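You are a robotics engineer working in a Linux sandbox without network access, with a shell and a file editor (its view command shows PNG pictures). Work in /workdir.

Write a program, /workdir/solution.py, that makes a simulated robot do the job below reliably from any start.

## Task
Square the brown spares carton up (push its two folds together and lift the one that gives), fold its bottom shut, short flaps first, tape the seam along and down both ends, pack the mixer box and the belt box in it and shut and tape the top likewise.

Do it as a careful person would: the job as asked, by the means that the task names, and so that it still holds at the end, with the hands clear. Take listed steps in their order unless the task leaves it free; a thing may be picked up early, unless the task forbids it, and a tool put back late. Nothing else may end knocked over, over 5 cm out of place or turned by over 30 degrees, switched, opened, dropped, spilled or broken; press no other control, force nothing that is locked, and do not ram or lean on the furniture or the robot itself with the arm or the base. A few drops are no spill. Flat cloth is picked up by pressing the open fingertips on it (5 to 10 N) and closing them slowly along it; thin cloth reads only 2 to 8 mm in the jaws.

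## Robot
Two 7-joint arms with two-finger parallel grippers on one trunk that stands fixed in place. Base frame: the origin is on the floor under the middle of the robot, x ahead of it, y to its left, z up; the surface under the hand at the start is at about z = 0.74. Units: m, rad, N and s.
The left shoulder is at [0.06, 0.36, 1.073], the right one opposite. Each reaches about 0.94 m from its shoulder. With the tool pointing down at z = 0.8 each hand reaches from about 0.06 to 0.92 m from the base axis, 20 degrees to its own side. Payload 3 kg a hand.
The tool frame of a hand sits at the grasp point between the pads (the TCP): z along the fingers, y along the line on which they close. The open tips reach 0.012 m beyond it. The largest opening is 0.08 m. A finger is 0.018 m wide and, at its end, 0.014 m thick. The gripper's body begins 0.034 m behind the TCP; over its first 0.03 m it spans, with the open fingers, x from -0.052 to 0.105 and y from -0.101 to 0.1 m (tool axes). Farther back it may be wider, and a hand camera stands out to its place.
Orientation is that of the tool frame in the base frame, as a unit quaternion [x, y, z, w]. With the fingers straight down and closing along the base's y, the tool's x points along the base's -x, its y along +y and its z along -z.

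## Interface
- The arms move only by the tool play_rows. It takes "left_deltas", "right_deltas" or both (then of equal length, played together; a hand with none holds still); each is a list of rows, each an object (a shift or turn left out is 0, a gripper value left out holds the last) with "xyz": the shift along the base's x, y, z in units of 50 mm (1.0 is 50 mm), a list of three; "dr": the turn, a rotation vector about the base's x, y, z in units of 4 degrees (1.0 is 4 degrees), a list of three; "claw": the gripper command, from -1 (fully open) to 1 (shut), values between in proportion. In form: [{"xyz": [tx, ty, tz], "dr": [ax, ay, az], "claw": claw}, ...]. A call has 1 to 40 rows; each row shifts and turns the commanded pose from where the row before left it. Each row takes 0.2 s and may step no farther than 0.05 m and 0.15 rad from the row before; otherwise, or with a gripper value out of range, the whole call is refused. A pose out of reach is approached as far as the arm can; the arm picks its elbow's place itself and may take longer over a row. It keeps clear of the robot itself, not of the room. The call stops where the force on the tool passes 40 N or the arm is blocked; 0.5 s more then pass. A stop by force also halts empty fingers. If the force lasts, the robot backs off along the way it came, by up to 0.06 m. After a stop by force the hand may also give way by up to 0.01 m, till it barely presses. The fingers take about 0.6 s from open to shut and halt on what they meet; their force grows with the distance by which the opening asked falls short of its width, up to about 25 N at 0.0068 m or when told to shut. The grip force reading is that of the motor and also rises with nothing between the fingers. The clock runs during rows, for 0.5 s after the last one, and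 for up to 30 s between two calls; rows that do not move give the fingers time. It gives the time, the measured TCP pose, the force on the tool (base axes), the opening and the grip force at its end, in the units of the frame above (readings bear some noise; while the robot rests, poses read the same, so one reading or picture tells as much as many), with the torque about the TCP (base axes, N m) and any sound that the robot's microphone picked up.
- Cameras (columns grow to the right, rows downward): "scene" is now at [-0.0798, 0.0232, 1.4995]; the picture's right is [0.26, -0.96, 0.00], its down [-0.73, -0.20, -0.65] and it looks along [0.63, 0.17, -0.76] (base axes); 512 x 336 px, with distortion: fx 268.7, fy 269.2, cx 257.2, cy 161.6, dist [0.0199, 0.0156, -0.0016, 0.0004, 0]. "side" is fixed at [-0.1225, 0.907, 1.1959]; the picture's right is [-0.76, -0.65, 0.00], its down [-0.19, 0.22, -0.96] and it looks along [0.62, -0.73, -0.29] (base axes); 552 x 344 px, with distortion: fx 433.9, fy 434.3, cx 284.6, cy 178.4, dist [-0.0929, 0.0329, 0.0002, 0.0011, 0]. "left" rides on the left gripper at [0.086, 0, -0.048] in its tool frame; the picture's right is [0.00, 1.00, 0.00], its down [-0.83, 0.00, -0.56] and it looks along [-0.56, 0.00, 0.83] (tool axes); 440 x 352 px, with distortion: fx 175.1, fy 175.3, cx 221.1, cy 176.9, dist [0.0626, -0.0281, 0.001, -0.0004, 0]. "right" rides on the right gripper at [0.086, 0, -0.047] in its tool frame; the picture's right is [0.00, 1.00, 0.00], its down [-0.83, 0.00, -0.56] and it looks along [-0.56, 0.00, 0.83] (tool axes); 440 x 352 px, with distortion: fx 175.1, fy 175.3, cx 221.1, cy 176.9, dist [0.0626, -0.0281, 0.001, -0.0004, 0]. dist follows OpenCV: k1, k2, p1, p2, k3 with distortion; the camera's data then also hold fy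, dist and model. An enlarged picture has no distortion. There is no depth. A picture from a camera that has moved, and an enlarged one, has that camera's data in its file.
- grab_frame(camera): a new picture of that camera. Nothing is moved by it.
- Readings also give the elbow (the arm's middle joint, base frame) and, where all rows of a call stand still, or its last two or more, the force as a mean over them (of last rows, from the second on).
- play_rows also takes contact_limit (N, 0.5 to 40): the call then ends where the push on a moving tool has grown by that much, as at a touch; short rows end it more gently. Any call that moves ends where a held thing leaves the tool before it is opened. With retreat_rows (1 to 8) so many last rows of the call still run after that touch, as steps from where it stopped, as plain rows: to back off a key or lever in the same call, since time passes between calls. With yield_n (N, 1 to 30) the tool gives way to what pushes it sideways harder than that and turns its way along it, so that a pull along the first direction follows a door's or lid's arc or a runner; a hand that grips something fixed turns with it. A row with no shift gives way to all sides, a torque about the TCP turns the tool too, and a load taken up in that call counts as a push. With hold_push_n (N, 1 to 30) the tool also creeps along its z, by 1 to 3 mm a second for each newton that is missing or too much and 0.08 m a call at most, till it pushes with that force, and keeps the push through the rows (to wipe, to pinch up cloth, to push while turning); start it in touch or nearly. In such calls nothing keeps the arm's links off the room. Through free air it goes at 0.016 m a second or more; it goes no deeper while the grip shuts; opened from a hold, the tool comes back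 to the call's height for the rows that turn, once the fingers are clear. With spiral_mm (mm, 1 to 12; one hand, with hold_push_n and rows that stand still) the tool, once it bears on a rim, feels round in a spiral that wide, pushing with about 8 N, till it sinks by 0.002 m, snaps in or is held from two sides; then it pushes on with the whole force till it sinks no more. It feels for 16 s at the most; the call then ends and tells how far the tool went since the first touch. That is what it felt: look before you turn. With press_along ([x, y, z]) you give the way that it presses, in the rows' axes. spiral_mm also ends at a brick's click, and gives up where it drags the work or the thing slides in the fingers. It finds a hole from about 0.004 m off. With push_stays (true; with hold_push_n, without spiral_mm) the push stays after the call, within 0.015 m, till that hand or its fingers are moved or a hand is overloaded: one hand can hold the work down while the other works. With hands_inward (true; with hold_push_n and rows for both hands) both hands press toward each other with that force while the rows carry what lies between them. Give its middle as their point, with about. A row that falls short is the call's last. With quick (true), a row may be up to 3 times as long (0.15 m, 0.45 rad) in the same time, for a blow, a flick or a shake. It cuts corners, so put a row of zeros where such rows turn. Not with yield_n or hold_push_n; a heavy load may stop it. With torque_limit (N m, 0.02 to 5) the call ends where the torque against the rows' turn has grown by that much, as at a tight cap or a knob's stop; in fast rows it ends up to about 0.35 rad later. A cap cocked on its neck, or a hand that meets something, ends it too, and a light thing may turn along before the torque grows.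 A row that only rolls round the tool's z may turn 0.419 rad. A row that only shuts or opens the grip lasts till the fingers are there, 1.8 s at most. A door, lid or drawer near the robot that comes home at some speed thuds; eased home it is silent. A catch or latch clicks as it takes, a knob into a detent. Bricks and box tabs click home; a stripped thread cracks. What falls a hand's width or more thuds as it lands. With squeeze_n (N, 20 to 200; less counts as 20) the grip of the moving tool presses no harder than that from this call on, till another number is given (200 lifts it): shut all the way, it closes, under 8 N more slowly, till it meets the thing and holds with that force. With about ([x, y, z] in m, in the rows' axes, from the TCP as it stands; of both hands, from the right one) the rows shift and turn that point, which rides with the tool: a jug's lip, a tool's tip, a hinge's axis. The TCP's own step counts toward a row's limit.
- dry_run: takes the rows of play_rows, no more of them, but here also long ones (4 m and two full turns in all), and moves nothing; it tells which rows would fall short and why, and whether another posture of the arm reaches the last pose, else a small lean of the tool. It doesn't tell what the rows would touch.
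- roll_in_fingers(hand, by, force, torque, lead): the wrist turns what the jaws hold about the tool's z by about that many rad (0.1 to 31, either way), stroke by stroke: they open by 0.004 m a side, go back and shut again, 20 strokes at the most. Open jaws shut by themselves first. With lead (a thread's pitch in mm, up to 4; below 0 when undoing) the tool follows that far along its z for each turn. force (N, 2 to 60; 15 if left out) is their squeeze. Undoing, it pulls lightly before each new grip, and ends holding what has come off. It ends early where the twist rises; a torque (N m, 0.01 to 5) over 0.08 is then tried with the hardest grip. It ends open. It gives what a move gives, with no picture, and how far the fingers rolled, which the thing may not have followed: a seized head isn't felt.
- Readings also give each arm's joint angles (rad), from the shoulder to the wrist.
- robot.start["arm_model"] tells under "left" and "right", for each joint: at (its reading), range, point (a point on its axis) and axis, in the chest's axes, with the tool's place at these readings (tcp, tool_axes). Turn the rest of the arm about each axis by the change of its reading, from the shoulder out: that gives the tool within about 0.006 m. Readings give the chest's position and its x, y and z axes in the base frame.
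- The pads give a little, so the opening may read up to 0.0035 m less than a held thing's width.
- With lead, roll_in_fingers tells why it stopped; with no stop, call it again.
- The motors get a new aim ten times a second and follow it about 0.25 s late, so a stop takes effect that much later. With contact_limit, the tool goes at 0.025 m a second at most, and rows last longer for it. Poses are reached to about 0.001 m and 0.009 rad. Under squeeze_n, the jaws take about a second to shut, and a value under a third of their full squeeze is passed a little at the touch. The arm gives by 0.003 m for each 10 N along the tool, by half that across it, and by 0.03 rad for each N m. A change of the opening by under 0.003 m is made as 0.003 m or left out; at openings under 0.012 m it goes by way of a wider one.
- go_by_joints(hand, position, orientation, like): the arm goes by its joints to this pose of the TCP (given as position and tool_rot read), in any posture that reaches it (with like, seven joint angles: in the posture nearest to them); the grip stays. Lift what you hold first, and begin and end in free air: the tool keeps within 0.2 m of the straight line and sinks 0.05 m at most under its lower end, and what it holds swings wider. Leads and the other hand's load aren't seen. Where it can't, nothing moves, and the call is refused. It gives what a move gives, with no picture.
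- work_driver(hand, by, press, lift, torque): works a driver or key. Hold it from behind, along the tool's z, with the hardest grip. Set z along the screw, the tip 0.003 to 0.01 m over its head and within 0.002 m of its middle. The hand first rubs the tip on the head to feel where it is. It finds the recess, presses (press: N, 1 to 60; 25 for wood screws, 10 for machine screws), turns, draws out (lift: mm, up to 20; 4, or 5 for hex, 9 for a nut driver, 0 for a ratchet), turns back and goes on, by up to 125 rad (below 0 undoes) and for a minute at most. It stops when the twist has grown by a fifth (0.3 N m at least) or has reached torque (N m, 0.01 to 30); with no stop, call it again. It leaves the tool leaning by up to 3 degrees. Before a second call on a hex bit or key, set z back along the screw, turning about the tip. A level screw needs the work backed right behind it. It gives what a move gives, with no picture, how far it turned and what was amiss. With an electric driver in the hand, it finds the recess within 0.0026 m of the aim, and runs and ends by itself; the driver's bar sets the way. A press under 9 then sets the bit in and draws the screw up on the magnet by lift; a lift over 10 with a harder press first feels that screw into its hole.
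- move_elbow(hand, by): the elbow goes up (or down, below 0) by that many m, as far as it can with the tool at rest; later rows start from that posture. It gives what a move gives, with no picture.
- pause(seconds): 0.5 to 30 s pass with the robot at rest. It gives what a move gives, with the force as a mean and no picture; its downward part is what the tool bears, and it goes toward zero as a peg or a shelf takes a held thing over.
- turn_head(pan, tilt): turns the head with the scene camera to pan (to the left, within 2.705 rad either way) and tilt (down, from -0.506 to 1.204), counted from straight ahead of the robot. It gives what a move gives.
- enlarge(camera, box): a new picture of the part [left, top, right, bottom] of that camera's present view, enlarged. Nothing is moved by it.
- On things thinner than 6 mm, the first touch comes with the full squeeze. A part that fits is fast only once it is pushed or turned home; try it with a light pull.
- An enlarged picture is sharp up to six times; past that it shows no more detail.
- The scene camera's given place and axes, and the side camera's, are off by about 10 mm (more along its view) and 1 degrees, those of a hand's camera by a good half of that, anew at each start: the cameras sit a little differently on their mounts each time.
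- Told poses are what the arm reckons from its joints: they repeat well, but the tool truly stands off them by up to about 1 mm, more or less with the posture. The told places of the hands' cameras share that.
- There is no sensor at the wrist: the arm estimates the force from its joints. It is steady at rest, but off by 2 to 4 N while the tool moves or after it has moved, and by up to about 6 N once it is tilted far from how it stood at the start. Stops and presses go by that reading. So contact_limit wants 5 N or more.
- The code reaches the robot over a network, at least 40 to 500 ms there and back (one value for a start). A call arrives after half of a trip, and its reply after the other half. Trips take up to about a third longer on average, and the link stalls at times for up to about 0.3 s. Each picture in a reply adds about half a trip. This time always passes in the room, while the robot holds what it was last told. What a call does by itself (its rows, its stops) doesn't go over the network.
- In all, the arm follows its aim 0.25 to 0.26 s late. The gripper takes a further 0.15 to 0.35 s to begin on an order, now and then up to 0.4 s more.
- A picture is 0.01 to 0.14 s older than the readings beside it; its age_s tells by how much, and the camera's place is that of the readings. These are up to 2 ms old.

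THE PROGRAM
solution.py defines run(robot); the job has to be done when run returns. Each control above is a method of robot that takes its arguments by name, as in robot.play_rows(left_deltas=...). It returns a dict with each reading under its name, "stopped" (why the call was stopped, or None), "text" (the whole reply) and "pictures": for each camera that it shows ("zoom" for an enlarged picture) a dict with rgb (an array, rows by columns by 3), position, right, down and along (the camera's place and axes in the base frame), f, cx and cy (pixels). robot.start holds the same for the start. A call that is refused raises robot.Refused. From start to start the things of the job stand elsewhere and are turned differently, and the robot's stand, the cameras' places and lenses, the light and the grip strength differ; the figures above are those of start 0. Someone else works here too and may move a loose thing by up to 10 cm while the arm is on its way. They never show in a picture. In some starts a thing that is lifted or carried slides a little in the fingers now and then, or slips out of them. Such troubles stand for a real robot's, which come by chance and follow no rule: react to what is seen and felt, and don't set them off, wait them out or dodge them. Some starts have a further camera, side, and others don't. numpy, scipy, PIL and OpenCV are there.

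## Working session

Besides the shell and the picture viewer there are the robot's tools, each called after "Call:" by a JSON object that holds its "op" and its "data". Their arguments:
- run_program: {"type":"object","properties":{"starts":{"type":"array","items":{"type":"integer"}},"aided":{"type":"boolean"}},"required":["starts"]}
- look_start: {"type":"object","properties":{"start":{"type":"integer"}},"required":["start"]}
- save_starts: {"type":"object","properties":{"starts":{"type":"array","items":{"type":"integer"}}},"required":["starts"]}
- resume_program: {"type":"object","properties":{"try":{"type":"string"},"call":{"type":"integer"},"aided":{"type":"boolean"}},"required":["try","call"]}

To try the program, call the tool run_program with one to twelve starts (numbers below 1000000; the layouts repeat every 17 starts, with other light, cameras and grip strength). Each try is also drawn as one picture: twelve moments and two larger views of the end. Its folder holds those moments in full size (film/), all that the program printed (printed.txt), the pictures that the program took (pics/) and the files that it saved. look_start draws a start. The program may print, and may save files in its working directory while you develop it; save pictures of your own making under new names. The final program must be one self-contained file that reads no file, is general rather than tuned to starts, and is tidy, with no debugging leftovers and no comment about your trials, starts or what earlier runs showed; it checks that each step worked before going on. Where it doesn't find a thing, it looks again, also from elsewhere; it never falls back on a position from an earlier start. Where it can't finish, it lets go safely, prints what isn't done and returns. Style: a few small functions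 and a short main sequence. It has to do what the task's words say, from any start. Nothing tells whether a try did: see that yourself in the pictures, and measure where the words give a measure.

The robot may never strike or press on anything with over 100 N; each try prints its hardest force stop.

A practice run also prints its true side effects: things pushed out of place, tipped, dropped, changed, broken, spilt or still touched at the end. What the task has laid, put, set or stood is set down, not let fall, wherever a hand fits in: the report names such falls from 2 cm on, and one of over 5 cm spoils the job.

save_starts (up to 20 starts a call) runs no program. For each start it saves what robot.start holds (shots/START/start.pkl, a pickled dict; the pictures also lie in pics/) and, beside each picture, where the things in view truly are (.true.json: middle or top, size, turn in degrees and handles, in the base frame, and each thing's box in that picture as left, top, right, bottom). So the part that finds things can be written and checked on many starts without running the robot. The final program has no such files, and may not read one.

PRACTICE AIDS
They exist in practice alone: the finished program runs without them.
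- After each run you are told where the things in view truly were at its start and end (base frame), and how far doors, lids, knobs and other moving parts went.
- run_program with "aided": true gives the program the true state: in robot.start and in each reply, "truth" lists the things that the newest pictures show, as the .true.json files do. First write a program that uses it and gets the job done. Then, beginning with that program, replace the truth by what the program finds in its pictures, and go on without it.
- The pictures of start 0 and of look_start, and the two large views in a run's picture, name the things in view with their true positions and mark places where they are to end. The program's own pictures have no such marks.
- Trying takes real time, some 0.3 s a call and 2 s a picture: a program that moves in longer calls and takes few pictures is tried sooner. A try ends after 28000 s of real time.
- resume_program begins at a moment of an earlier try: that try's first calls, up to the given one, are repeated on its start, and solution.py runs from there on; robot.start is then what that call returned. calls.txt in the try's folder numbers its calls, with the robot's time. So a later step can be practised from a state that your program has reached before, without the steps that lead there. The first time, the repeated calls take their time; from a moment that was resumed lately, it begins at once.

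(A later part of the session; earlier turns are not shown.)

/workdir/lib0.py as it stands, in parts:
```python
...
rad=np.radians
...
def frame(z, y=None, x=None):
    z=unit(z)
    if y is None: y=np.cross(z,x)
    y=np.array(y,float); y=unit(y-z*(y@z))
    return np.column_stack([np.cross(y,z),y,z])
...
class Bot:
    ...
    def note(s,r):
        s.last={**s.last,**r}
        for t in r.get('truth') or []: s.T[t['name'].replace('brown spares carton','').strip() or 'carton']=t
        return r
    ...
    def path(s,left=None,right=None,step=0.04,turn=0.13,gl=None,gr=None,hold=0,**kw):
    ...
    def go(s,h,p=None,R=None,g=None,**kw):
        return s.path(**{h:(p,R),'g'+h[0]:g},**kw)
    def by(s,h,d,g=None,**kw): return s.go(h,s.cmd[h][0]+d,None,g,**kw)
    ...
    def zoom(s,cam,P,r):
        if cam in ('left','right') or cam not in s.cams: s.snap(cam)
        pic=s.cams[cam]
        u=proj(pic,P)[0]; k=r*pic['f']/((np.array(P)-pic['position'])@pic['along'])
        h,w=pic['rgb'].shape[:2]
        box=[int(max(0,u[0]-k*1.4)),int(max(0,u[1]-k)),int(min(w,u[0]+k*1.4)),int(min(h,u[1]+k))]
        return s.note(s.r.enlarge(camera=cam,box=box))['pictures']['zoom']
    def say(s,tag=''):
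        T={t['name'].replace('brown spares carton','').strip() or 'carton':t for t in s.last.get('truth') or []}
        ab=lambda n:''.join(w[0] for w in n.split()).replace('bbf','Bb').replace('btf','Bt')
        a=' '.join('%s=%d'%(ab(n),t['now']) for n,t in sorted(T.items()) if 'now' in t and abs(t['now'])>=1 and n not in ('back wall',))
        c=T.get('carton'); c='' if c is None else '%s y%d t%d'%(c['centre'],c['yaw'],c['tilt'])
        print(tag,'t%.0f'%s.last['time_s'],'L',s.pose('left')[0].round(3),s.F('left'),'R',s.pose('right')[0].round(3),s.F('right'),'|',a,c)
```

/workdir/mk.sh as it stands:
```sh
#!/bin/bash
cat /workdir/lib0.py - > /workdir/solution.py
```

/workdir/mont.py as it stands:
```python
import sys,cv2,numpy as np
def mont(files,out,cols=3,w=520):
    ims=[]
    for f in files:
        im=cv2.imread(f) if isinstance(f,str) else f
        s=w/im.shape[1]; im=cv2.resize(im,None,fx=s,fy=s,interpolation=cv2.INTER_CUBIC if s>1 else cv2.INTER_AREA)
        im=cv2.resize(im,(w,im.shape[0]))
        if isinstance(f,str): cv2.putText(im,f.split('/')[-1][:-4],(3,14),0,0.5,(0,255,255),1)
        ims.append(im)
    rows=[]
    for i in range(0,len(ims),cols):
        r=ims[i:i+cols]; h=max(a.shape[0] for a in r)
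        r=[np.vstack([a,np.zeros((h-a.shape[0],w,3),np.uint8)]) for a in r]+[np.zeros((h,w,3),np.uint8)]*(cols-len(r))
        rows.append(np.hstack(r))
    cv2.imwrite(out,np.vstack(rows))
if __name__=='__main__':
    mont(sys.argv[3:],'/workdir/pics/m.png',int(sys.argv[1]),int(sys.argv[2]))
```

Call:
{"op": "run_program", "data": {"starts": [1], "aided": true}}

```text
start 1: the program ran to its end; ended at 26 s after 17 calls; force stops 0; side effects: sc carton is still touched; sc carton right is still touched; sc carton back is still touched; sc carton left is still touched; picture: runs/007_start1/film.png
truly, at the start (base frame, m): brown spares carton middle [0.585, -0.035, 0.742], turned -90.0 degrees; mixer box middle [0.559, 0.243, 0.759], turned 63.0 degrees; brown spares carton inside top [0.54, -0.035, 0.818], turned -90.0 degrees; belt box middle [0.736, 0.246, 0.757], turned 80.0 degrees; brown spares carton back wall middle [0.585, -0.185, 0.751], turned to 178.0 degrees (shut 90.0, open 0.0); brown spares carton back top flap middle [0.674, -0.185, 0.751], turned to 0.0 degrees (shut 90.0, open 0.0); brown spares carton right wall middle [0.585, -0.22, 0.744], turned to 2.0 degrees (shut 90.0, open 0.0); brown spares carton right top flap middle [0.67, -0.22, 0.744], turned to -0.0 degrees (shut 90.0, open 0.0); brown spares carton back bottom flap middle [0.496, -0.185, 0.751], turned to 0.0 degrees (shut 90.0, open 0.0); brown spares carton front top flap middle [0.674, -0.035, 0.742], turned to 0.0 degrees (shut 90.0, open 0.0); brown spares carton left wall middle [0.585, 0.0, 0.748], turned to 2.0 degrees (shut 90.0, open 0.0); brown spares carton right bottom flap middle [0.5, -0.22, 0.744], turned to -0.0 degrees (shut 90.0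, open 0.0); brown spares carton left top flap middle [0.67, 0.0, 0.748], turned to 0.0 degrees (shut 90.0, open 0.0); brown spares carton front bottom flap middle [0.496, -0.035, 0.742], turned to 0.0 degrees (shut 90.0, open 0.0); brown spares carton left bottom flap middle [0.5, 0.0, 0.748], turned to 0.0 degrees (shut 90.0, open 0.0); red tape gun middle [0.619, -0.436, 0.769], turned 10.0 degrees
truly, at the end (base frame, m): brown spares carton middle [0.586, -0.034, 0.742], turned -90.0 degrees; mixer box middle [0.559, 0.243, 0.759], turned 63.0 degrees; brown spares carton inside top [0.541, -0.034, 0.818], turned -90.0 degrees; belt box middle [0.736, 0.246, 0.757], turned 80.0 degrees; brown spares carton left wall middle [0.586, 0.001, 0.755], turned to 6.9 degrees (shut 90.0, open 0.0); brown spares carton right wall middle [0.585, -0.219, 0.751], turned to 6.9 degrees (shut 90.0, open 0.0); brown spares carton left top flap middle [0.671, 0.001, 0.755], turned to 0.0 degrees (shut 90.0, open 0.0); brown spares carton back wall middle [0.585, -0.183, 0.764], turned to 173.1 degrees (shut 90.0, open 0.0); brown spares carton left bottom flap middle [0.501, 0.002, 0.755], turned to 0.0 degrees (shut 90.0, open 0.0); brown spares carton right top flap middle [0.67, -0.219, 0.751], turned to -0.0 degrees (shut 90.0, open 0.0); brown spares carton right bottom flap middle [0.5, -0.219, 0.751], turned to -0.0 degrees (shut 90.0, open 0.0); red tape gun middle [0.619, -0.436, 0.769], turned 10.0 degrees; brown spares carton front top flap middle [0.675, -0.035, 0.742], turned to 0.0 degrees (shut 90.0, open 0.0); brown spares carton back top flap middle [0.674, -0.184, 0.764], turned to 0.0 degrees (shut 90.0, open 0.0); brown spares carton back bottom flap middle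 [0.496, -0.183, 0.764], turned to 0.0 degrees (shut 90.0, open 0.0); brown spares carton front bottom flap middle [0.497, -0.034, 0.742], turned to 0.0 degrees (shut 90.0, open 0.0)
truly, parts that move: brown spares carton back wall turns from 90 (shut) to 0 (open) degrees: 178 at the start, 173.1 to 178 on the way, 173.1 at the end; brown spares carton back top flap turns from 90 (shut) to 0 (open) degrees: 0 at the start, 0 to 0 on the way, 0 at the end; brown spares carton right wall turns from 90 (shut) to 0 (open) degrees: 2 at the start, 2 to 6.9 on the way, 6.9 at the end; brown spares carton right top flap turns from 90 (shut) to 0 (open) degrees: -0 at the start, -0 to -0 on the way, -0 at the end; brown spares carton back bottom flap turns from 90 (shut) to 0 (open) degrees: 0 at the start, 0 to 0 on the way, 0 at the end; brown spares carton front top flap turns from 90 (shut) to 0 (open) degrees: 0 at the start, 0 to 0 on the way, 0 at the end; brown spares carton left wall turns from 90 (shut) to 0 (open) degrees: 2 at the start, 2 to 6.9 on the way, 6.9 at the end; brown spares carton right bottom flap turns from 90 (shut) to 0 (open) degrees: -0 at the start, -0 to -0 on the way, -0 at the end
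 t5 L [0.585 0.09  0.771] [-0.3 -0.2  1.2] R [ 0.585 -0.31   0.77 ] [0.7 0.4 0. ] | lw=2 rw=2 [0.585, -0.035, 0.742] y-90 t0
 t6 L [0.584 0.09  0.754] [-0.3 -0.2  0.4] R [ 0.584 -0.31   0.754] [ 0.4  0.7 -0.2] | lw=2 rw=2 [0.585, -0.035, 0.742] y-90 t0
 t8 L [0.585 0.085 0.753] [-0.4  3.5  0.3] R [ 0.585 -0.304  0.754] [ 0.9 -3.6 -0.4] | lw=2 rw=2 [0.585, -0.034, 0.742] y-90 t0
0 t9 L [0.585 0.085 0.753] [-0.9  8.2  1.9] R [ 0.585 -0.304  0.754] [ 1.2 -8.6 -0.7] | lw=2 rw=2 [0.585, -0.034, 0.742] y-90 t0
1 t11 L [0.585 0.085 0.753] [ 0.1 12.8  2.4] R [ 0.585 -0.304  0.754] [  0.7 -12.6  -0.2] | lw=2 rw=2 [0.585, -0.034, 0.742] y-90 t0
OFF left 0.0075 0.5
OFF right 0.0068 0.3
2 t12 L [0.585 0.084 0.753] [-1.1 17.3  3.3] R [ 0.585 -0.304  0.754] [  1.1 -17.2   0.1] | lw=2 rw=2 [0.585, -0.034, 0.742] y-90 t0
OFF left 0.0094 0.8
OFF right 0.0088 0.4
3 t14 L [0.585 0.084 0.753] [-2.3 21.9  4.2] R [ 0.585 -0.304  0.754] [  0.9 -21.9   0.1] | lw=2 rw=2 [0.585, -0.034, 0.742] y-90 t0
OFF left 0.0112 0.9
OFF right 0.0108 0.5
4 t15 L [0.586 0.084 0.753] [-3.2 26.6  5.2] R [ 0.584 -0.304  0.754] [  0.8 -26.2   0.2] | lw=2 rw=2 [0.585, -0.034, 0.742] y-90 t0
OFF left 0.0135 1.0
OFF right 0.0127 0.6
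5 t17 L [0.586 0.084 0.753] [-3.3 31.4  7.2] R [ 0.585 -0.304  0.754] [  0.8 -30.5   0.4] | lw=2 rw=2 [0.586, -0.034, 0.742] y-90 t0
OFF right 0.0129 0.6
up t18 L [0.586 0.084 0.753] [-3.3 31.6  7.3] R [ 0.585 -0.304  0.755] [  1.  -30.2  -0.6] | lw=2 rw=2 [0.586, -0.034, 0.742] y-90 t0
OFF right 0.0126 0.6
up t20 L [0.586 0.084 0.753] [-2.9 31.5  7.2] R [ 0.585 -0.304  0.757] [  0.3 -29.8  -0.7] | lw=3 rw=3 [0.586, -0.034, 0.742] y-90 t0
OFF right 0.0125 0.7
up t21 L [0.586 0.084 0.753] [-2.8 31.4  6.9] R [ 0.585 -0.304  0.76 ] [  0.2 -29.6   0.1] | lw=4 rw=4 [0.586, -0.034, 0.742] y-90 t0
OFF right 0.0124 0.7
up t23 L [0.586 0.084 0.753] [-2.9 31.5  7.1] R [ 0.585 -0.303  0.762] [  0.5 -29.9  -0.3] | lw=5 rw=5 [0.586, -0.034, 0.742] y-90 t0
OFF right 0.0118 0.7
up t24 L [0.586 0.084 0.753] [-2.7 31.4  7. ] R [ 0.585 -0.303  0.764] [  1.1 -29.4   0.1] | lw=5 rw=5 [0.586, -0.034, 0.742] y-90 t0
OFF right 0.0118 0.6
up t26 L [0.586 0.084 0.753] [-2.6 31.3  6.8] R [ 0.585 -0.303  0.766] [  0.2 -27.5   0.7] | lw=6 rw=6 [0.586, -0.034, 0.742] y-90 t0
```

```bash
cd /workdir; ./mk.sh <<'E'

def run(robot):
    b=Bot(robot)
    x=0.585
    b.cmd['left']=(np.array([x,0.071,0.7535]),frame(-Z,x=Y)); b.cmd['right']=(np.array([x,-0.291,0.7655]),frame(-Z,x=-Y))
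    def R(a,pre=0): return (np.array([x,-0.145-0.15*np.cos(rad(a))-0.003*np.sin(rad(a))-0.009+pre,0.743+0.15*np.sin(rad(a))+0.004]),None)
    def L(pre,t=0): return (np.array([x,0.084-pre,0.7535]),frame([0,-np.sin(rad(t)),-np.cos(rad(t))],x=Y))
    b.path(left=[L(0.008),L(0.004),L(0.001),L(0),L(0)],right=[R(12,0.008),R(20,0.004),R(28,0.001),R(36),R(45)],step=0.005); b.say(45); b.zoom('side',[x,-0.1,0.8],0.18)
    b.by('right',-0.05*Y,step=0.01); b.say('rel45')
    b.note(robot.pause(seconds=5)); b.say('pause')
    b.go('right',R(30,-0.01)[0]);
    b.path(left=[L(0,0),L(0,5),L(0,10),L(0,15),L(0,15),L(0,15),L(0,15)],right=[R(30),R(40),R(50),R(60),R(70),R(80),R(90)],step=0.008); b.say(90); b.zoom('side',[x,-0.1,0.8],0.18)
    b.by('right',-0.1*Y,step=0.01); b.say('rel90'); b.zoom('side',[x,-0.1,0.8],0.18)
    b.note(robot.pause(seconds=10)); b.say('pause')
E
```

```text
(no output)
```

Call:
{"op": "resume_program", "data": {"try": "007_start1", "call": 16, "aided": true}}

```text
start 1: the program ran to its end; ended at 62 s after 11 calls; force stops 0; side effects: none; picture: runs/008_start1/film.png
truly, at the start (base frame, m): brown spares carton middle [0.585, -0.035, 0.742], turned -90.0 degrees; mixer box middle [0.559, 0.243, 0.759], turned 63.0 degrees; brown spares carton inside top [0.54, -0.035, 0.818], turned -90.0 degrees; belt box middle [0.736, 0.246, 0.757], turned 80.0 degrees; brown spares carton back wall middle [0.585, -0.185, 0.751], turned to 178.0 degrees (shut 90.0, open 0.0); brown spares carton back top flap middle [0.674, -0.185, 0.751], turned to 0.0 degrees (shut 90.0, open 0.0); brown spares carton right wall middle [0.585, -0.22, 0.744], turned to 2.0 degrees (shut 90.0, open 0.0); brown spares carton right top flap middle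 [0.67, -0.22, 0.744], turned to -0.0 degrees (shut 90.0, open 0.0); brown spares carton back bottom flap middle [0.496, -0.185, 0.751], turned to 0.0 degrees (shut 90.0, open 0.0); brown spares carton front top flap middle [0.674, -0.035, 0.742], turned to 0.0 degrees (shut 90.0, open 0.0); brown spares carton left wall middle [0.585, 0.0, 0.748], turned to 2.0 degrees (shut 90.0, open 0.0); brown spares carton right bottom flap middle [0.5, -0.22, 0.744], turned to -0.0 degrees (shut 90.0, open 0.0); brown spares carton left top flap middle [0.67, 0.0, 0.748], turned to 0.0 degrees (shut 90.0, open 0.0); brown spares carton front bottom flap middle [0.496, -0.035, 0.742], turned to 0.0 degrees (shut 90.0, open 0.0); brown spares carton left bottom flap middle [0.5, 0.0, 0.748], turned to 0.0 degrees (shut 90.0, open 0.0); red tape gun middle [0.619, -0.436, 0.769], turned 10.0 degrees
truly, at the end (base frame, m): brown spares carton middle [0.585, -0.039, 0.742], turned -90.0 degrees; mixer box middle [0.559, 0.243, 0.759], turned 63.0 degrees; brown spares carton inside top [0.54, -0.039, 0.818], turned -90.0 degrees; belt box middle [0.736, 0.246, 0.757], turned 80.0 degrees; brown spares carton left wall middle [0.585, -0.002, 0.761], turned to 12.2 degrees (shut 90.0, open 0.0); brown spares carton left top flap middle [0.669, -0.002, 0.761], turned to 0.0 degrees (shut 90.0, open 0.0); brown spares carton left bottom flap middle [0.5, -0.002, 0.761], turned to 0.0 degrees (shut 90.0, open 0.0); brown spares carton back wall middle [0.585, -0.186, 0.777], turned to 167.8 degrees (shut 90.0, open 0.0); brown spares carton right wall middle [0.585, -0.223, 0.758], turned to 12.2 degrees (shut 90.0, open 0.0); brown spares carton front top flap middle [0.673, -0.039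, 0.742], turned to 0.0 degrees (shut 90.0, open 0.0); brown spares carton front bottom flap middle [0.496, -0.039, 0.742], turned to 0.0 degrees (shut 90.0, open 0.0); brown spares carton back bottom flap middle [0.496, -0.186, 0.777], turned to 0.0 degrees (shut 90.0, open 0.0); brown spares carton back top flap middle [0.674, -0.186, 0.777], turned to 0.0 degrees (shut 90.0, open 0.0); brown spares carton right bottom flap middle [0.5, -0.223, 0.758], turned to -0.0 degrees (shut 90.0, open 0.0); brown spares carton right top flap middle [0.67, -0.223, 0.758], turned to -0.0 degrees (shut 90.0, open 0.0); red tape gun middle [0.619, -0.436, 0.769], turned 10.0 degrees
truly, parts that move: brown spares carton back wall turns from 90 (shut) to 0 (open) degrees: 178 at the start, 134.6 to 178 on the way, 167.8 at the end; brown spares carton back top flap turns from 90 (shut) to 0 (open) degrees: 0 at the start, 0 to 0 on the way, 0 at the end; brown spares carton right wall turns from 90 (shut) to 0 (open) degrees: 2 at the start, 2 to 45.4 on the way, 12.2 at the end; brown spares carton right top flap turns from 90 (shut) to 0 (open) degrees: -0 at the start, -0 to -0 on the way, -0 at the end; brown spares carton back bottom flap turns from 90 (shut) to 0 (open) degrees: 0 at the start, 0 to 0 on the way, 0 at the end; brown spares carton front top flap turns from 90 (shut) to 0 (open) degrees: 0 at the start, 0 to 0 on the way, 0 at the end; brown spares carton left wall turns from 90 (shut) to 0 (open) degrees: 2 at the start, 2 to 45.4 on the way, 12.2 at the end; brown spares carton right bottom flap turns from 90 (shut) to 0 (open) degrees: -0 at the start, -0 to -0 on the way, -0 at the end
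45 t31 L [0.585 0.086 0.753] [-0.4  4.2 -0.3] R [ 0.585 -0.263  0.854] [ 0.2 -5.2  0.5] | lw=45 rw=45 [0.585, -0.035, 0.742] y-90 t0
rel45 t34 L [0.585 0.084 0.754] [0.2 0.3 0. ] R [ 0.584 -0.31   0.853] [1.2 0.5 0.1] | lw=12 rw=12 [0.585, -0.038, 0.742] y-90 t0
pause t40 L [0.585 0.084 0.754] [0.3 0.3 0. ] R [ 0.584 -0.311  0.853] [1.3 0.1 0.1] | lw=12 rw=12 [0.585, -0.038, 0.742] y-90 t0
90 t47 L [0.584 0.083 0.754] [-1.6 -0.1  1.2] R [ 0.584 -0.156  0.898] [ 0.6 -1.1 -0.1] | lw=12 rw=12 [0.585, -0.039, 0.742] y-90 t0
rel90 t50 L [0.584 0.083 0.754] [0.8 0.8 0.5] R [ 0.584 -0.256  0.898] [ 1.1  0.5 -1. ] | lw=12 rw=12 [0.585, -0.039, 0.742] y-90 t0
pause t62 L [0.584 0.083 0.754] [0.7 0.9 0.6] R [ 0.584 -0.256  0.898] [ 1.1  0.6 -1. ] | lw=12 rw=12 [0.585, -0.039, 0.742] y-90 t0
```

```bash
cd /workdir; ./mk.sh <<'E'

def run(robot):
    b=Bot(robot)
    x=0.585
    def R(a,pre=0,dz=0): return (np.array([x,-0.145-0.15*np.cos(rad(a))-0.003*np.sin(rad(a))-0.009+pre,0.743+0.15*np.sin(rad(a))+0.004+dz]),frame(-Z,x=-Y))
    def L(pre,t=0): return (np.array([x,0.084-pre+0.01*np.sin(rad(t)),0.7535]),frame([0,-np.sin(rad(t)),-np.cos(rad(t))],x=Y))
    b.path(left=[L(0,5),L(0,10),L(0,15),L(0,15),L(0,15)],right=[R(50),R(60,0,-0.004),R(70,0,-0.008),R(80,0,-0.01),R(90,0,-0.012)],step=0.008,hold=3); b.say(90); b.zoom('side',[x,-0.1,0.8],0.2)
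    b.path(right=[R(a,0,-0.012) for a in (80,70,60,50,40,30)],step=0.008); b.say('rel90'); b.zoom('side',[x,-0.1,0.8],0.2)
    b.note(robot.pause(seconds=10)); b.say('pause')
    b.path(right=[R(a,0,-0.012) for a in (40,50,60,70,80,90,100,110,120)],step=0.008,hold=3); b.say('120'); b.zoom('side',[x,-0.1,0.8],0.2)
    b.path(right=[R(a,0,-0.012) for a in (110,100,90,80,70,60,50,40,30)],step=0.008); b.say('rel'); b.zoom('side',[x,-0.1,0.8],0.2)
    b.path(right=[R(a,0,-0.012) for a in (40,50,60,70,80,90,100,110,120)],step=0.008,hold=3); b.say('120')
    b.note(robot.pause(seconds=20)); b.say('pause')
    b.path(right=[R(a,0,-0.012) for a in (110,100,90,80,70,60,50,40,30)],step=0.008); b.say('rel')
E
```

```text
(no output)
```

Call:
{"op": "resume_program", "data": {"try": "008_start1", "call": 17, "aided": true}}

```text
start 1: the program ran to its end; ended at 104 s after 14 calls; force stops 4, the hardest at 51 N; side effects: sc carton right is still touched; picture: runs/009_start1/film.png
truly, at the start (base frame, m): brown spares carton middle [0.585, -0.035, 0.742], turned -90.0 degrees; mixer box middle [0.559, 0.243, 0.759], turned 63.0 degrees; brown spares carton inside top [0.54, -0.035, 0.818], turned -90.0 degrees; belt box middle [0.736, 0.246, 0.757], turned 80.0 degrees; brown spares carton back wall middle [0.585, -0.185, 0.751], turned to 178.0 degrees (shut 90.0, open 0.0); brown spares carton back top flap middle [0.674, -0.185, 0.751], turned to 0.0 degrees (shut 90.0, open 0.0); brown spares carton right wall middle [0.585, -0.22, 0.744], turned to 2.0 degrees (shut 90.0, open 0.0); brown spares carton right top flap middle [0.67, -0.22, 0.744], turned to -0.0 degrees (shut 90.0, open 0.0); brown spares carton back bottom flap middle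 [0.496, -0.185, 0.751], turned to 0.0 degrees (shut 90.0, open 0.0); brown spares carton front top flap middle [0.674, -0.035, 0.742], turned to 0.0 degrees (shut 90.0, open 0.0); brown spares carton left wall middle [0.585, 0.0, 0.748], turned to 2.0 degrees (shut 90.0, open 0.0); brown spares carton right bottom flap middle [0.5, -0.22, 0.744], turned to -0.0 degrees (shut 90.0, open 0.0); brown spares carton left top flap middle [0.67, 0.0, 0.748], turned to 0.0 degrees (shut 90.0, open 0.0); brown spares carton front bottom flap middle [0.496, -0.035, 0.742], turned to 0.0 degrees (shut 90.0, open 0.0); brown spares carton left bottom flap middle [0.5, 0.0, 0.748], turned to 0.0 degrees (shut 90.0, open 0.0); red tape gun middle [0.619, -0.436, 0.769], turned 10.0 degrees
truly, at the end (base frame, m): brown spares carton middle [0.591, -0.234, 0.742], turned -90.0 degrees; mixer box middle [0.559, 0.243, 0.759], turned 63.0 degrees; brown spares carton inside top [0.547, -0.234, 0.818], turned -90.0 degrees; brown spares carton right wall middle [0.591, -0.292, 0.798], turned to 135.0 degrees (shut 90.0, open 0.0); brown spares carton right bottom flap middle [0.506, -0.292, 0.798], turned to -0.0 degrees (shut 90.0, open 0.0); brown spares carton right top flap middle [0.676, -0.292, 0.798], turned to -0.0 degrees (shut 90.0, open 0.0); brown spares carton back wall middle [0.591, -0.128, 0.851], turned to 45.0 degrees (shut 90.0, open 0.0); brown spares carton back bottom flap middle [0.502, -0.128, 0.851], turned to -0.0 degrees (shut 90.0, open 0.0); brown spares carton front bottom flap middle [0.502, -0.234, 0.742], turned to 0.2 degrees (shut 90.0, open 0.0); brown spares carton back top flap middle [0.68, -0.127, 0.851], turned to 0.0 degrees (shut 90.0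, open 0.0); brown spares carton front top flap middle [0.68, -0.234, 0.742], turned to 0.1 degrees (shut 90.0, open 0.0); brown spares carton left wall middle [0.591, -0.069, 0.795], turned to 135.0 degrees (shut 90.0, open 0.0); brown spares carton left top flap middle [0.675, -0.069, 0.795], turned to 0.1 degrees (shut 90.0, open 0.0); brown spares carton left bottom flap middle [0.506, -0.07, 0.795], turned to 0.1 degrees (shut 90.0, open 0.0); red tape gun middle [0.619, -0.436, 0.769], turned 10.0 degrees; leaflet middle [0.999, -0.11, 0.873], turned -90.0 degrees
truly, parts that move: brown spares carton back wall turns from 90 (shut) to 0 (open) degrees: 178 at the start, 45 to 178 on the way, 45 at the end; brown spares carton back top flap turns from 90 (shut) to 0 (open) degrees: 0 at the start, 0 to 0 on the way, 0 at the end; brown spares carton right wall turns from 90 (shut) to 0 (open) degrees: 2 at the start, 2 to 135 on the way, 135 at the end; brown spares carton right top flap turns from 90 (shut) to 0 (open) degrees: -0 at the start, -0 to -0 on the way, -0 at the end; brown spares carton back bottom flap turns from 90 (shut) to 0 (open) degrees: 0 at the start, 0 to 0 on the way, -0 at the end; brown spares carton front top flap turns from 90 (shut) to 0 (open) degrees: 0 at the start, 0 to 0.1 on the way, 0.1 at the end; brown spares carton left wall turns from 90 (shut) to 0 (open) degrees: 2 at the start, 2 to 135 on the way, 135 at the end; brown spares carton right bottom flap turns from 90 (shut) to 0 (open) degrees: -0 at the start, -0 to -0 on the way, -0 at the end
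90 t36 L [0.586 0.087 0.754] [-0.6  8.9  0.2] R [ 0.586 -0.158  0.886] [ 0.1 -7.3  2.7] | lw=119 rw=119 [0.586, -0.101, 0.746] y-90 t2
rel90 t43 L [0.585 0.085 0.754] [0.3 1.3 1.9] R [ 0.585 -0.284  0.81 ] [ 0.4 -0.9  1.1] | lw=40 rw=40 [0.586, -0.045, 0.742] y-90 t0
pause t54 L [0.585 0.084 0.754] [0.4 1.3 1.8] R [ 0.585 -0.283  0.81 ] [ 0.1 -0.5  0.8] | lw=40 rw=40 [0.586, -0.045, 0.742] y-90 t0
STOP stopped in row 33 (right hand): the force on the tool passed its limit at 51 N (the readin
120 t62 L [0.592 0.095 0.76 ] [ 1.2  5.9 -1.6] R [ 0.587 -0.132  0.876] [-0.9 -8.   0.7] | lw=132 rw=132 [0.588, -0.105, 0.751] y-90 t5
STOP stopped in row 31 (right hand): the force on the tool passed its limit at 49 N (the readin
rel t69 L [0.591 0.094 0.76 ] [0.2 0.5 1.2] R [ 0.59  -0.247  0.864] [ 0.1 -0.4  4.4] | lw=135 rw=135 [0.59, -0.233, 0.742] y-90 t0
STOP stopped in row 5 (right hand): the force on the tool passed its limit at 47 N (the reading
120 t72 L [0.591 0.094 0.76 ] [-0.7  1.5  2. ] R [ 0.592 -0.252  0.864] [2.2 0.9 4.6] | lw=135 rw=135 [0.592, -0.238, 0.742] y-90 t0
pause t93 L [0.591 0.094 0.76 ] [-0.4  0.9  1.7] R [ 0.591 -0.252  0.864] [1.8 0.7 4.9] | lw=135 rw=135 [0.591, -0.238, 0.742] y-90 t0
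STOP stopped in row 6 (right hand): the force on the tool passed its limit at 50 N (the reading
rel t103 L [0.591 0.094 0.76 ] [-0.4  0.1  1.2] R [ 0.589 -0.248  0.864] [-0.6 -0.4  6.1] | lw=135 rw=135 [0.591, -0.234, 0.742] y-90 t0
```

```bash
cd /workdir; P=runs/009_start1/pics; python3 mont.py 2 600 $(ls $P/*zoom.png | tail -4); tail -3 runs/009_start1/calls.txt; ./mk.sh <<'E'

def run(robot):
    b=Bot(robot)
    b.by('left',[0,0.0,0.2]); b.say()
    b.by('right',[0,-0.05,0.0],step=0.01); b.say()
    b.by('right',[0,0,0.2],step=0.01); b.say(); b.zoom('side',[0.585,-0.2,0.8],0.2)
    for i in range(3):
        b.note(robot.pause(seconds=20)); b.say('pause')
E
```

```text
29 92.6 s pause
30 101.5 s play_rows
31 103.4 s play_rows
```

View /workdir/pics/m.png

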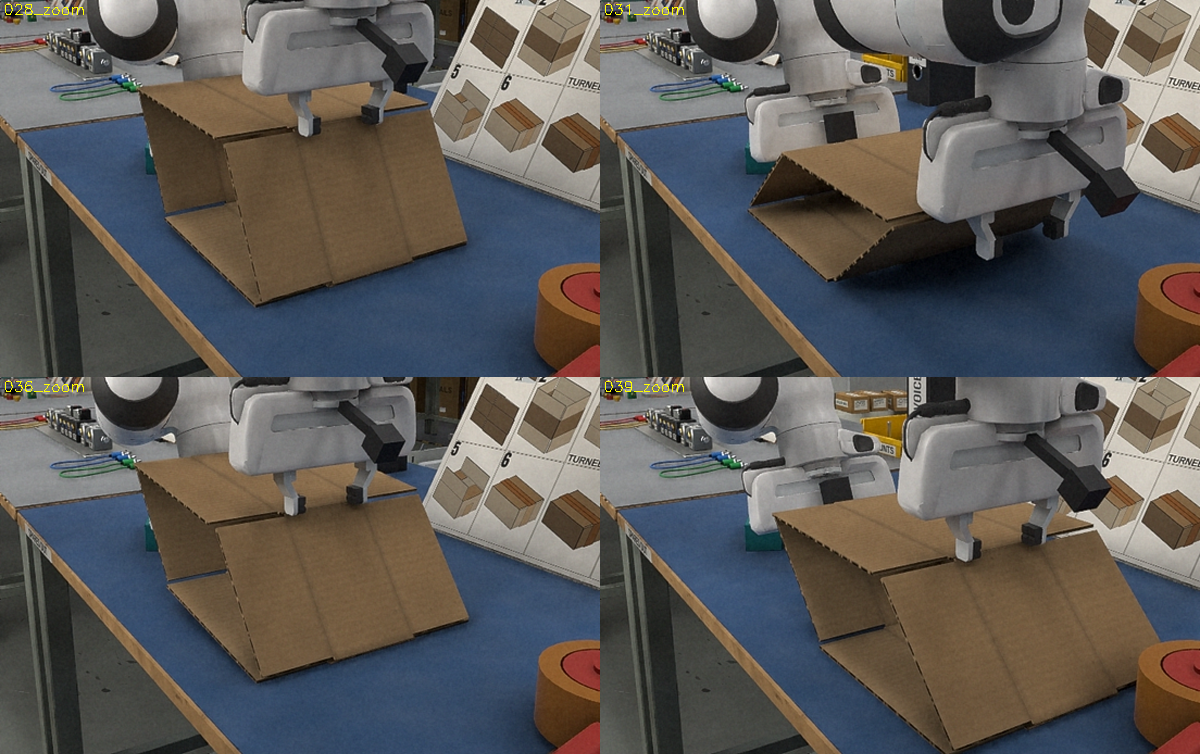

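Call:
{"op": "resume_program", "data": {"try": "009_start1", "call": 31, "aided": true}}

```text
start 1: the program ran to its end; ended at 176 s after 8 calls; force stops 4, the hardest at 51 N; side effects: none; picture: runs/010_start1/film.png
truly, at the start (base frame, m): brown spares carton middle [0.585, -0.035, 0.742], turned -90.0 degrees; mixer box middle [0.559, 0.243, 0.759], turned 63.0 degrees; brown spares carton inside top [0.54, -0.035, 0.818], turned -90.0 degrees; belt box middle [0.736, 0.246, 0.757], turned 80.0 degrees; brown spares carton back wall middle [0.585, -0.185, 0.751], turned to 178.0 degrees (shut 90.0, open 0.0); brown spares carton back top flap middle [0.674, -0.185, 0.751], turned to 0.0 degrees (shut 90.0, open 0.0); brown spares carton right wall middle [0.585, -0.22, 0.744], turned to 2.0 degrees (shut 90.0, open 0.0); brown spares carton right top flap middle [0.67, -0.22, 0.744], turned to -0.0 degrees (shut 90.0, open 0.0); brown spares carton back bottom flap middle [0.496, -0.185, 0.751], turned to 0.0 degrees (shut 90.0, open 0.0); brown spares carton front top flap middle [0.674, -0.035, 0.742], turned to 0.0 degrees (shut 90.0, open 0.0); brown spares carton left wall middle [0.585, 0.0, 0.748], turned to 2.0 degrees (shut 90.0, open 0.0); brown spares carton right bottom flap middle [0.5, -0.22, 0.744], turned to -0.0 degrees (shut 90.0, open 0.0); brown spares carton left top flap middle [0.67, 0.0, 0.748], turned to 0.0 degrees (shut 90.0, open 0.0); brown spares carton front bottom flap middle [0.496, -0.035, 0.742], turned to 0.0 degrees (shut 90.0, open 0.0); brown spares carton left bottom flap middle [0.5, 0.0, 0.748], turned to 0.0 degrees (shut 90.0, open 0.0); red tape gun middle [0.619, -0.436, 0.769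], turned 10.0 degrees
truly, at the end (base frame, m): brown spares carton middle [0.589, -0.247, 0.742], turned -89.0 degrees; mixer box middle [0.559, 0.243, 0.759], turned 63.0 degrees; brown spares carton inside top [0.545, -0.247, 0.818], turned -89.0 degrees; belt box middle [0.736, 0.246, 0.757], turned 80.0 degrees; brown spares carton back wall middle [0.589, -0.24, 0.895], turned to 87.6 degrees (shut 90.0, open 0.0); brown spares carton back bottom flap middle [0.5, -0.241, 0.895], turned to -0.0 degrees (shut 90.0, open 0.0); brown spares carton back top flap middle [0.678, -0.239, 0.895], turned to 0.0 degrees (shut 90.0, open 0.0); brown spares carton right wall middle [0.59, -0.355, 0.819], turned to 92.4 degrees (shut 90.0, open 0.0); brown spares carton right bottom flap middle [0.505, -0.356, 0.819], turned to -0.0 degrees (shut 90.0, open 0.0); brown spares carton right top flap middle [0.675, -0.354, 0.819], turned to 0.0 degrees (shut 90.0, open 0.0); brown spares carton left wall middle [0.588, -0.132, 0.819], turned to 92.4 degrees (shut 90.0, open 0.0); brown spares carton left top flap middle [0.673, -0.131, 0.819], turned to 0.1 degrees (shut 90.0, open 0.0); brown spares carton left bottom flap middle [0.503, -0.132, 0.819], turned to 0.1 degrees (shut 90.0, open 0.0); red tape gun middle [0.621, -0.447, 0.769], turned 4.0 degrees; brown spares carton front bottom flap middle [0.501, -0.248, 0.742], turned to 0.2 degrees (shut 90.0, open 0.0); brown spares carton front top flap middle [0.678, -0.246, 0.742], turned to 0.1 degrees (shut 90.0, open 0.0)
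truly, parts that move: brown spares carton back wall turns from 90 (shut) to 0 (open) degrees: 178 at the start, 45 to 178 on the way, 87.6 at the end; brown spares carton back top flap turns from 90 (shut) to 0 (open) degrees: 0 at the start, 0 to 0 on the way, 0 at the end; brown spares carton right wall turns from 90 (shut) to 0 (open) degrees: 2 at the start, 2 to 135 on the way, 92.4 at the end; brown spares carton right top flap turns from 90 (shut) to 0 (open) degrees: -0 at the start, -0 to -0 on the way, 0 at the end; brown spares carton back bottom flap turns from 90 (shut) to 0 (open) degrees: 0 at the start, 0 to 0 on the way, -0 at the end; brown spares carton front top flap turns from 90 (shut) to 0 (open) degrees: 0 at the start, 0 to 0.1 on the way, 0.1 at the end; brown spares carton left wall turns from 90 (shut) to 0 (open) degrees: 2 at the start, 2 to 135 on the way, 92.4 at the end; brown spares carton right bottom flap turns from 90 (shut) to 0 (open) degrees: -0 at the start, -0 to -0 on the way, -0 at the end
 t105 L [0.591 0.095 0.961] [ 0.2 -0.2  0.3] R [ 0.589 -0.248  0.864] [ 0.8 -1.2  4.7] | lw=135 rw=135 [0.591, -0.234, 0.742] y-90 t0
 t107 L [0.591 0.094 0.961] [ 0.2 -0.9  0.2] R [ 0.589 -0.296  0.864] [-0.5  3.7  3.1] | lw=135 rw=135 [0.59, -0.276, 0.742] y-84 t0
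 t112 L [0.591 0.094 0.961] [-0.2  1.8  0.5] R [ 0.589 -0.298  1.062] [ 0.7 -0.3  0. ] | lw=92 rw=92 [0.589, -0.247, 0.742] y-89 t0
pause t134 L [0.591 0.094 0.961] [-0.2  1.9  0.5] R [ 0.589 -0.298  1.062] [ 0.8 -0.3 -0.2] | lw=92 rw=92 [0.589, -0.247, 0.742] y-89 t0
pause t155 L [0.591 0.094 0.961] [-0.2  1.9  0.5] R [ 0.589 -0.298  1.062] [ 0.9 -0.3 -0.2] | lw=92 rw=92 [0.589, -0.247, 0.742] y-89 t0
pause t176 L [0.591 0.094 0.961] [-0.1  1.9  0.4] R [ 0.589 -0.298  1.062] [ 0.7 -0.3 -0.2] | lw=92 rw=92 [0.589, -0.247, 0.742] y-89 t0
```

```bash
cd /workdir
cat >> lib0.py <<'E'
def cs(d): return np.cos(rad(d)),np.sin(rad(d))
TZ=0.74
def square(b,c,yaw,top=132):
    e1=np.array([*cs(yaw),0]); o=np.array([c[0],c[1],TZ])-0.11*e1
    P=lambda s,z:o+s*e1+z*Z
    RL=frame(-Z,x=-e1)
    def L(s,z=0.0135): return P(s-0.009,z),RL
    def R(a,pre=0,tilt=0,up=0.0,press=None):
        ca,sa=cs(a); ct,st=cs(tilt)
        zt=-ct*Z+st*e1; xt=ct*e1+st*Z
        fold=P(0.22+0.15*ca+0.003*sa,0.003+0.15*sa+0.003*max(ca,0)+0.003*max(-ca,0))
        roof=0.003+0.15*sa+0.006*ca+0.003
        if press is not None:
            h=roof-press-(0.047*ct-0.052*st)
            up=(h-(fold[2]-TZ)-0.01*st)/ct
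            if a-90>tilt: pre-=(0.009-up)*np.tan(rad(a-90-tilt))
        return fold+0.0095*xt-up*zt-pre*e1,frame(zt,x=xt)
    b.path(left=L(-0.012,0.1),right=(P(0.391,0.1),frame(-Z,x=e1)),gl=0.06,gr=0.06)
    b.path(left=L(-0.012,0.03),right=(P(0.391,0.03),None))
    b.path(left=[L(-0.012),L(0.012)],right=[(P(0.391,0.0135),None),(P(0.379-0.012,0.0135),None)],step=0.004,hold=2); b.say('push')
    b.path(left=[L(0.012),L(0.008),L(0.004),L(0.001),L(0),L(0)],right=[R(7,0.012,0,0.002),R(12,0.008,0,0.002),R(20,0.004,0,0.001),R(28,0.001,5),R(36,0,10,-0.003),R(45,0,15,-0.006)],step=0.005); b.say(45)
    back=lambda a:-max(0,0.043-0.056/np.tan(rad(a)))
    b.path(left=[L(back(a)) for a in (52,60,70,80,85,88)],right=[R(52,0,20,-0.008),R(60,0,25,-0.01),R(70,0,25,-0.012),R(80,0,25,-0.014),R(85,0,25,press=0),R(88,0,25,press=0.004)],step=0.006,hold=2); b.say(88)
    b.zoom('side',P(0.1,0.08),0.2)
    b.path(left=[L(-0.055,0.02),L(-0.065,0.06),L(-0.17,0.2)]); b.say('left away')
    b.path(right=[R(a,0,25,press=0.004) for a in (95,102,110,118,125,top)],step=0.006,hold=2); b.say(top)
    b.zoom('side',P(0.1,0.08),0.2)
    b.path(right=[R(a,0,25,press=0.003) for a in (125,118,110,102,95)]+[R(90,0,25,press=0),R(90,-0.02,25,press=-0.01),R(90,-0.03,25,press=-0.08)],step=0.008); b.say('done')
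E
./mk.sh <<'E'

def run(robot):
    b=Bot(robot)
    square(b,b.T['carton']['centre'],b.T['carton']['yaw'])
E
```

```text
(no output)
```

Call:
{"op": "run_program", "data": {"starts": [1], "aided": true}}

```text
start 1: the program ran to its end; ended at 35 s after 10 calls; force stops 1, the hardest at 49 N; side effects: none; picture: runs/011_start1/film.png
truly, at the start (base frame, m): brown spares carton middle [0.585, -0.035, 0.742], turned -90.0 degrees; mixer box middle [0.559, 0.243, 0.759], turned 63.0 degrees; brown spares carton inside top [0.54, -0.035, 0.818], turned -90.0 degrees; belt box middle [0.736, 0.246, 0.757], turned 80.0 degrees; brown spares carton back wall middle [0.585, -0.185, 0.751], turned to 178.0 degrees (shut 90.0, open 0.0); brown spares carton back top flap middle [0.674, -0.185, 0.751], turned to 0.0 degrees (shut 90.0, open 0.0); brown spares carton right wall middle [0.585, -0.22, 0.744], turned to 2.0 degrees (shut 90.0, open 0.0); brown spares carton right top flap middle [0.67, -0.22, 0.744], turned to -0.0 degrees (shut 90.0, open 0.0); brown spares carton back bottom flap middle [0.496, -0.185, 0.751], turned to 0.0 degrees (shut 90.0, open 0.0); brown spares carton front top flap middle [0.674, -0.035, 0.742], turned to 0.0 degrees (shut 90.0, open 0.0); brown spares carton left wall middle [0.585, 0.0, 0.748], turned to 2.0 degrees (shut 90.0, open 0.0); brown spares carton right bottom flap middle [0.5, -0.22, 0.744], turned to -0.0 degrees (shut 90.0, open 0.0); brown spares carton left top flap middle [0.67, 0.0, 0.748], turned to 0.0 degrees (shut 90.0, open 0.0); brown spares carton front bottom flap middle [0.496, -0.035, 0.742], turned to 0.0 degrees (shut 90.0, open 0.0); brown spares carton left bottom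 flap middle [0.5, 0.0, 0.748], turned to 0.0 degrees (shut 90.0, open 0.0); red tape gun middle [0.619, -0.436, 0.769], turned 10.0 degrees
truly, at the end (base frame, m): brown spares carton middle [0.587, 0.02, 0.742], turned -90.0 degrees; mixer box middle [0.559, 0.243, 0.759], turned 63.0 degrees; brown spares carton inside top [0.543, 0.019, 0.818], turned -90.0 degrees; belt box middle [0.736, 0.246, 0.757], turned 80.0 degrees; brown spares carton back wall middle [0.589, -0.12, 0.8], turned to 158.9 degrees (shut 90.0, open 0.0); brown spares carton back bottom flap middle [0.5, -0.121, 0.8], turned to 0.0 degrees (shut 90.0, open 0.0); brown spares carton back top flap middle [0.677, -0.119, 0.8], turned to 0.0 degrees (shut 90.0, open 0.0); brown spares carton right wall middle [0.589, -0.161, 0.769], turned to 21.1 degrees (shut 90.0, open 0.0); brown spares carton right bottom flap middle [0.504, -0.162, 0.769], turned to -0.0 degrees (shut 90.0, open 0.0); brown spares carton right top flap middle [0.674, -0.16, 0.769], turned to -0.0 degrees (shut 90.0, open 0.0); brown spares carton left wall middle [0.587, 0.06, 0.773], turned to 21.1 degrees (shut 90.0, open 0.0); brown spares carton left bottom flap middle [0.502, 0.06, 0.773], turned to 0.0 degrees (shut 90.0, open 0.0); brown spares carton left top flap middle [0.672, 0.061, 0.773], turned to 0.0 degrees (shut 90.0, open 0.0); brown spares carton front bottom flap middle [0.498, 0.019, 0.742], turned to 0.0 degrees (shut 90.0, open 0.0); brown spares carton front top flap middle [0.676, 0.02, 0.742], turned to 0.2 degrees (shut 90.0, open 0.0); red tape gun middle [0.619, -0.436, 0.769], turned 10.0 degrees
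truly, parts that move: brown spares carton back wall turns from 90 (shut) to 0 (open) degrees: 178 at the start, 112.6 to 178 on the way, 158.9 at the end; brown spares carton back top flap turns from 90 (shut) to 0 (open) degrees: 0 at the start, 0 to 0 on the way, 0 at the end; brown spares carton right wall turns from 90 (shut) to 0 (open) degrees: 2 at the start, 2 to 67.4 on the way, 21.1 at the end; brown spares carton right top flap turns from 90 (shut) to 0 (open) degrees: -0 at the start, -0 to -0 on the way, -0 at the end; brown spares carton back bottom flap turns from 90 (shut) to 0 (open) degrees: 0 at the start, 0 to 0 on the way, 0 at the end; brown spares carton front top flap turns from 90 (shut) to 0 (open) degrees: 0 at the start, 0 to 0.3 on the way, 0.2 at the end; brown spares carton left wall turns from 90 (shut) to 0 (open) degrees: 2 at the start, 2 to 67.4 on the way, 21.1 at the end; brown spares carton right bottom flap turns from 90 (shut) to 0 (open) degrees: -0 at the start, -0 to -0 on the way, -0 at the end
OFF left 0.0124 0.7
OFF right 0.0119 0.4
push t8 L [0.586 0.084 0.753] [-2.8 25.2  6.2] R [ 0.585 -0.304  0.753] [ -0.2 -25.3  -0.4] | lw=2 rw=2 [0.586, -0.034, 0.742] y-90 t0
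45 t14 L [0.585 0.087 0.752] [-0.4  4.4  0.4] R [ 0.584 -0.266  0.848] [ 0.8 -4.9  1.7] | lw=41 rw=41 [0.585, -0.034, 0.742] y-90 t0
STOP stopped in row 20 (right hand): the force on the tool passed its limit at 49 N (the readin
88 t19 L [0.587 0.122 0.757] [-0.7  5.1  2.4] R [ 0.586 -0.193  0.891] [ 0.6 -3.8  0.1] | lw=67 rw=67 [0.587, -0.016, 0.742] y-90 t0
left away t22 L [0.585 0.252 0.94 ] [ 0.4  0.2 -1.6] R [ 0.587 -0.19   0.891] [ 0.4 -0.2 -1.4] | lw=21 rw=21 [0.587, 0.02, 0.742] y-90 t0
132 t28 L [0.585 0.252 0.94 ] [-0.3  0.1 -0.5] R [ 0.585 -0.082  0.83 ] [ 0.7  0.5 -0.5] | lw=21 rw=21 [0.587, 0.02, 0.742] y-90 t0
done t35 L [0.585 0.252 0.94 ] [-0.8  1.4  0.5] R [ 0.584 -0.157  0.956] [ 0.9  0.5 -1.7] | lw=21 rw=21 [0.587, 0.02, 0.742] y-90 t0
```

```bash
cd /workdir; P=runs/011_start1; python3 mont.py 2 700 $(ls $P/pics/*zoom.png | head -1) $(ls $P/film/*.png | sed -n 7p); cat $P/calls.txt
```

```text
1 3.3 s play_rows
2 4.8 s play_rows
3 8.4 s play_rows
4 14.0 s play_rows
5 18.7 s play_rows
6 19.1 s enlarge
7 21.8 s play_rows
8 28.0 s play_rows
9 28.4 s enlarge
10 35.1 s play_rows
```

View /workdir/pics/m.png

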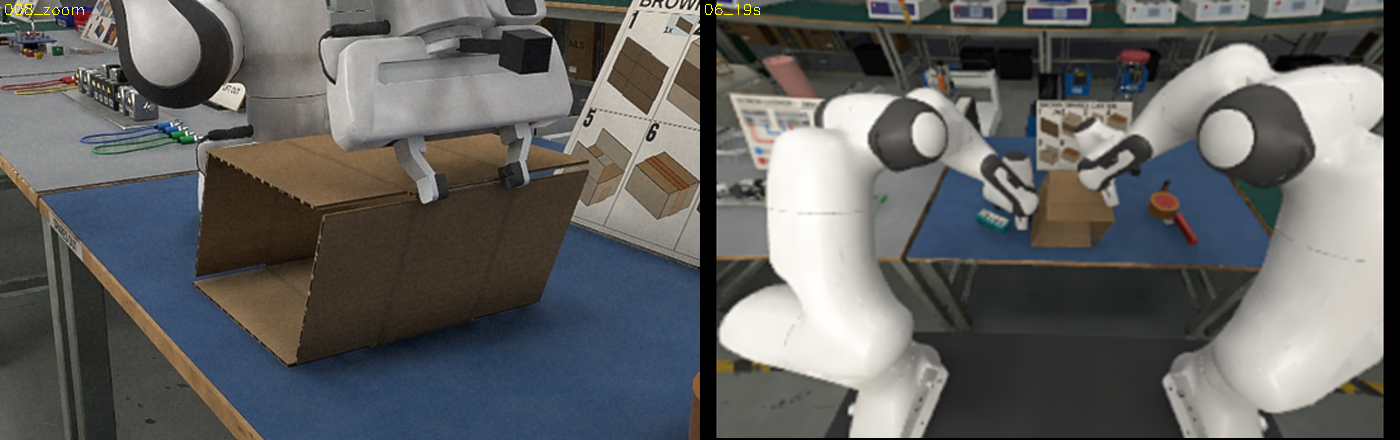

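```bash
cd /workdir; python3 - <<'E'
s=open('lib0.py').read()
s=s[:s.index('def square(')]
s+='''def square(b,c,yaw,top=132):
    e1=np.array([*cs(yaw),0]); o=np.array([c[0],c[1],TZ])-0.11*e1
    P=lambda s,z:o+s*e1+z*Z
    RL=frame(-Z,x=-e1)
    def L(s,z=0.0135): return P(s-0.009,z),RL
    def R(a,pre=0,tilt=0,press=0):
        ca,sa=cs(a); ct,st=cs(tilt)
        zt=-ct*Z+st*e1; xt=ct*e1+st*Z
        fold=P(0.22+0.15*ca,0.003+0.15*sa)
        return fold+(0.009+0.003*min(1,a/60))*xt-0.005*zt-pre*e1-press*Z,frame(zt,x=xt)
    b.path(left=L(-0.012,0.1),right=(P(0.391,0.1),frame(-Z,x=e1)),gl=0.06,gr=0.06)
    b.path(left=L(-0.012,0.03),right=(P(0.391,0.03),None))
    b.path(left=[L(-0.012),L(0.012)],right=[(P(0.391,0.0135),None),(P(0.379-0.012,0.0135),None)],step=0.004,hold=2); b.say('push')
    b.path(left=[L(0.012),L(0.008),L(0.005),L(0.003),L(0.002),L(0.002)],right=[R(7,0.012),R(12,0.008),R(20,0.005),R(28,0.003,5),R(36,0.002,10),R(45,0.002,15)],step=0.005); b.say(45)
    back=lambda a:0.002-max(0,0.043-0.059/np.tan(rad(a)))
    b.path(left=[L(back(a)) for a in (52,60,70,80,85,88)],right=[R(52,0.002,20),R(60,0.002,25),R(70,0.002,30),R(80,0.002,35),R(85,0.002,35,0.002),R(88,0.002,35,0.005)],step=0.006,hold=2); b.say(88)
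    b.zoom('side',P(0.1,0.08),0.2)
    b.path(left=[L(-0.055,0.02),L(-0.065,0.06),L(-0.17,0.2)]); b.say('left away')
    b.path(right=[R(a,0.002,35,0.005) for a in (95,102,110,118,125,top)],step=0.006,hold=2); b.say(top)
    b.zoom('side',P(0.1,0.08),0.2)
    b.path(right=[R(a,0,35,0.003) for a in (125,118,110,102,95)]+[R(90,0,35),R(90,-0.02,35,-0.01),R(90,-0.03,35,-0.08)],step=0.008); b.say('done')
'''
open('lib0.py','w').write(s)
E
./mk.sh <<'E'

def run(robot):
    b=Bot(robot)
    square(b,b.T['carton']['centre'],b.T['carton']['yaw'])
E
```

```text
(no output)
```

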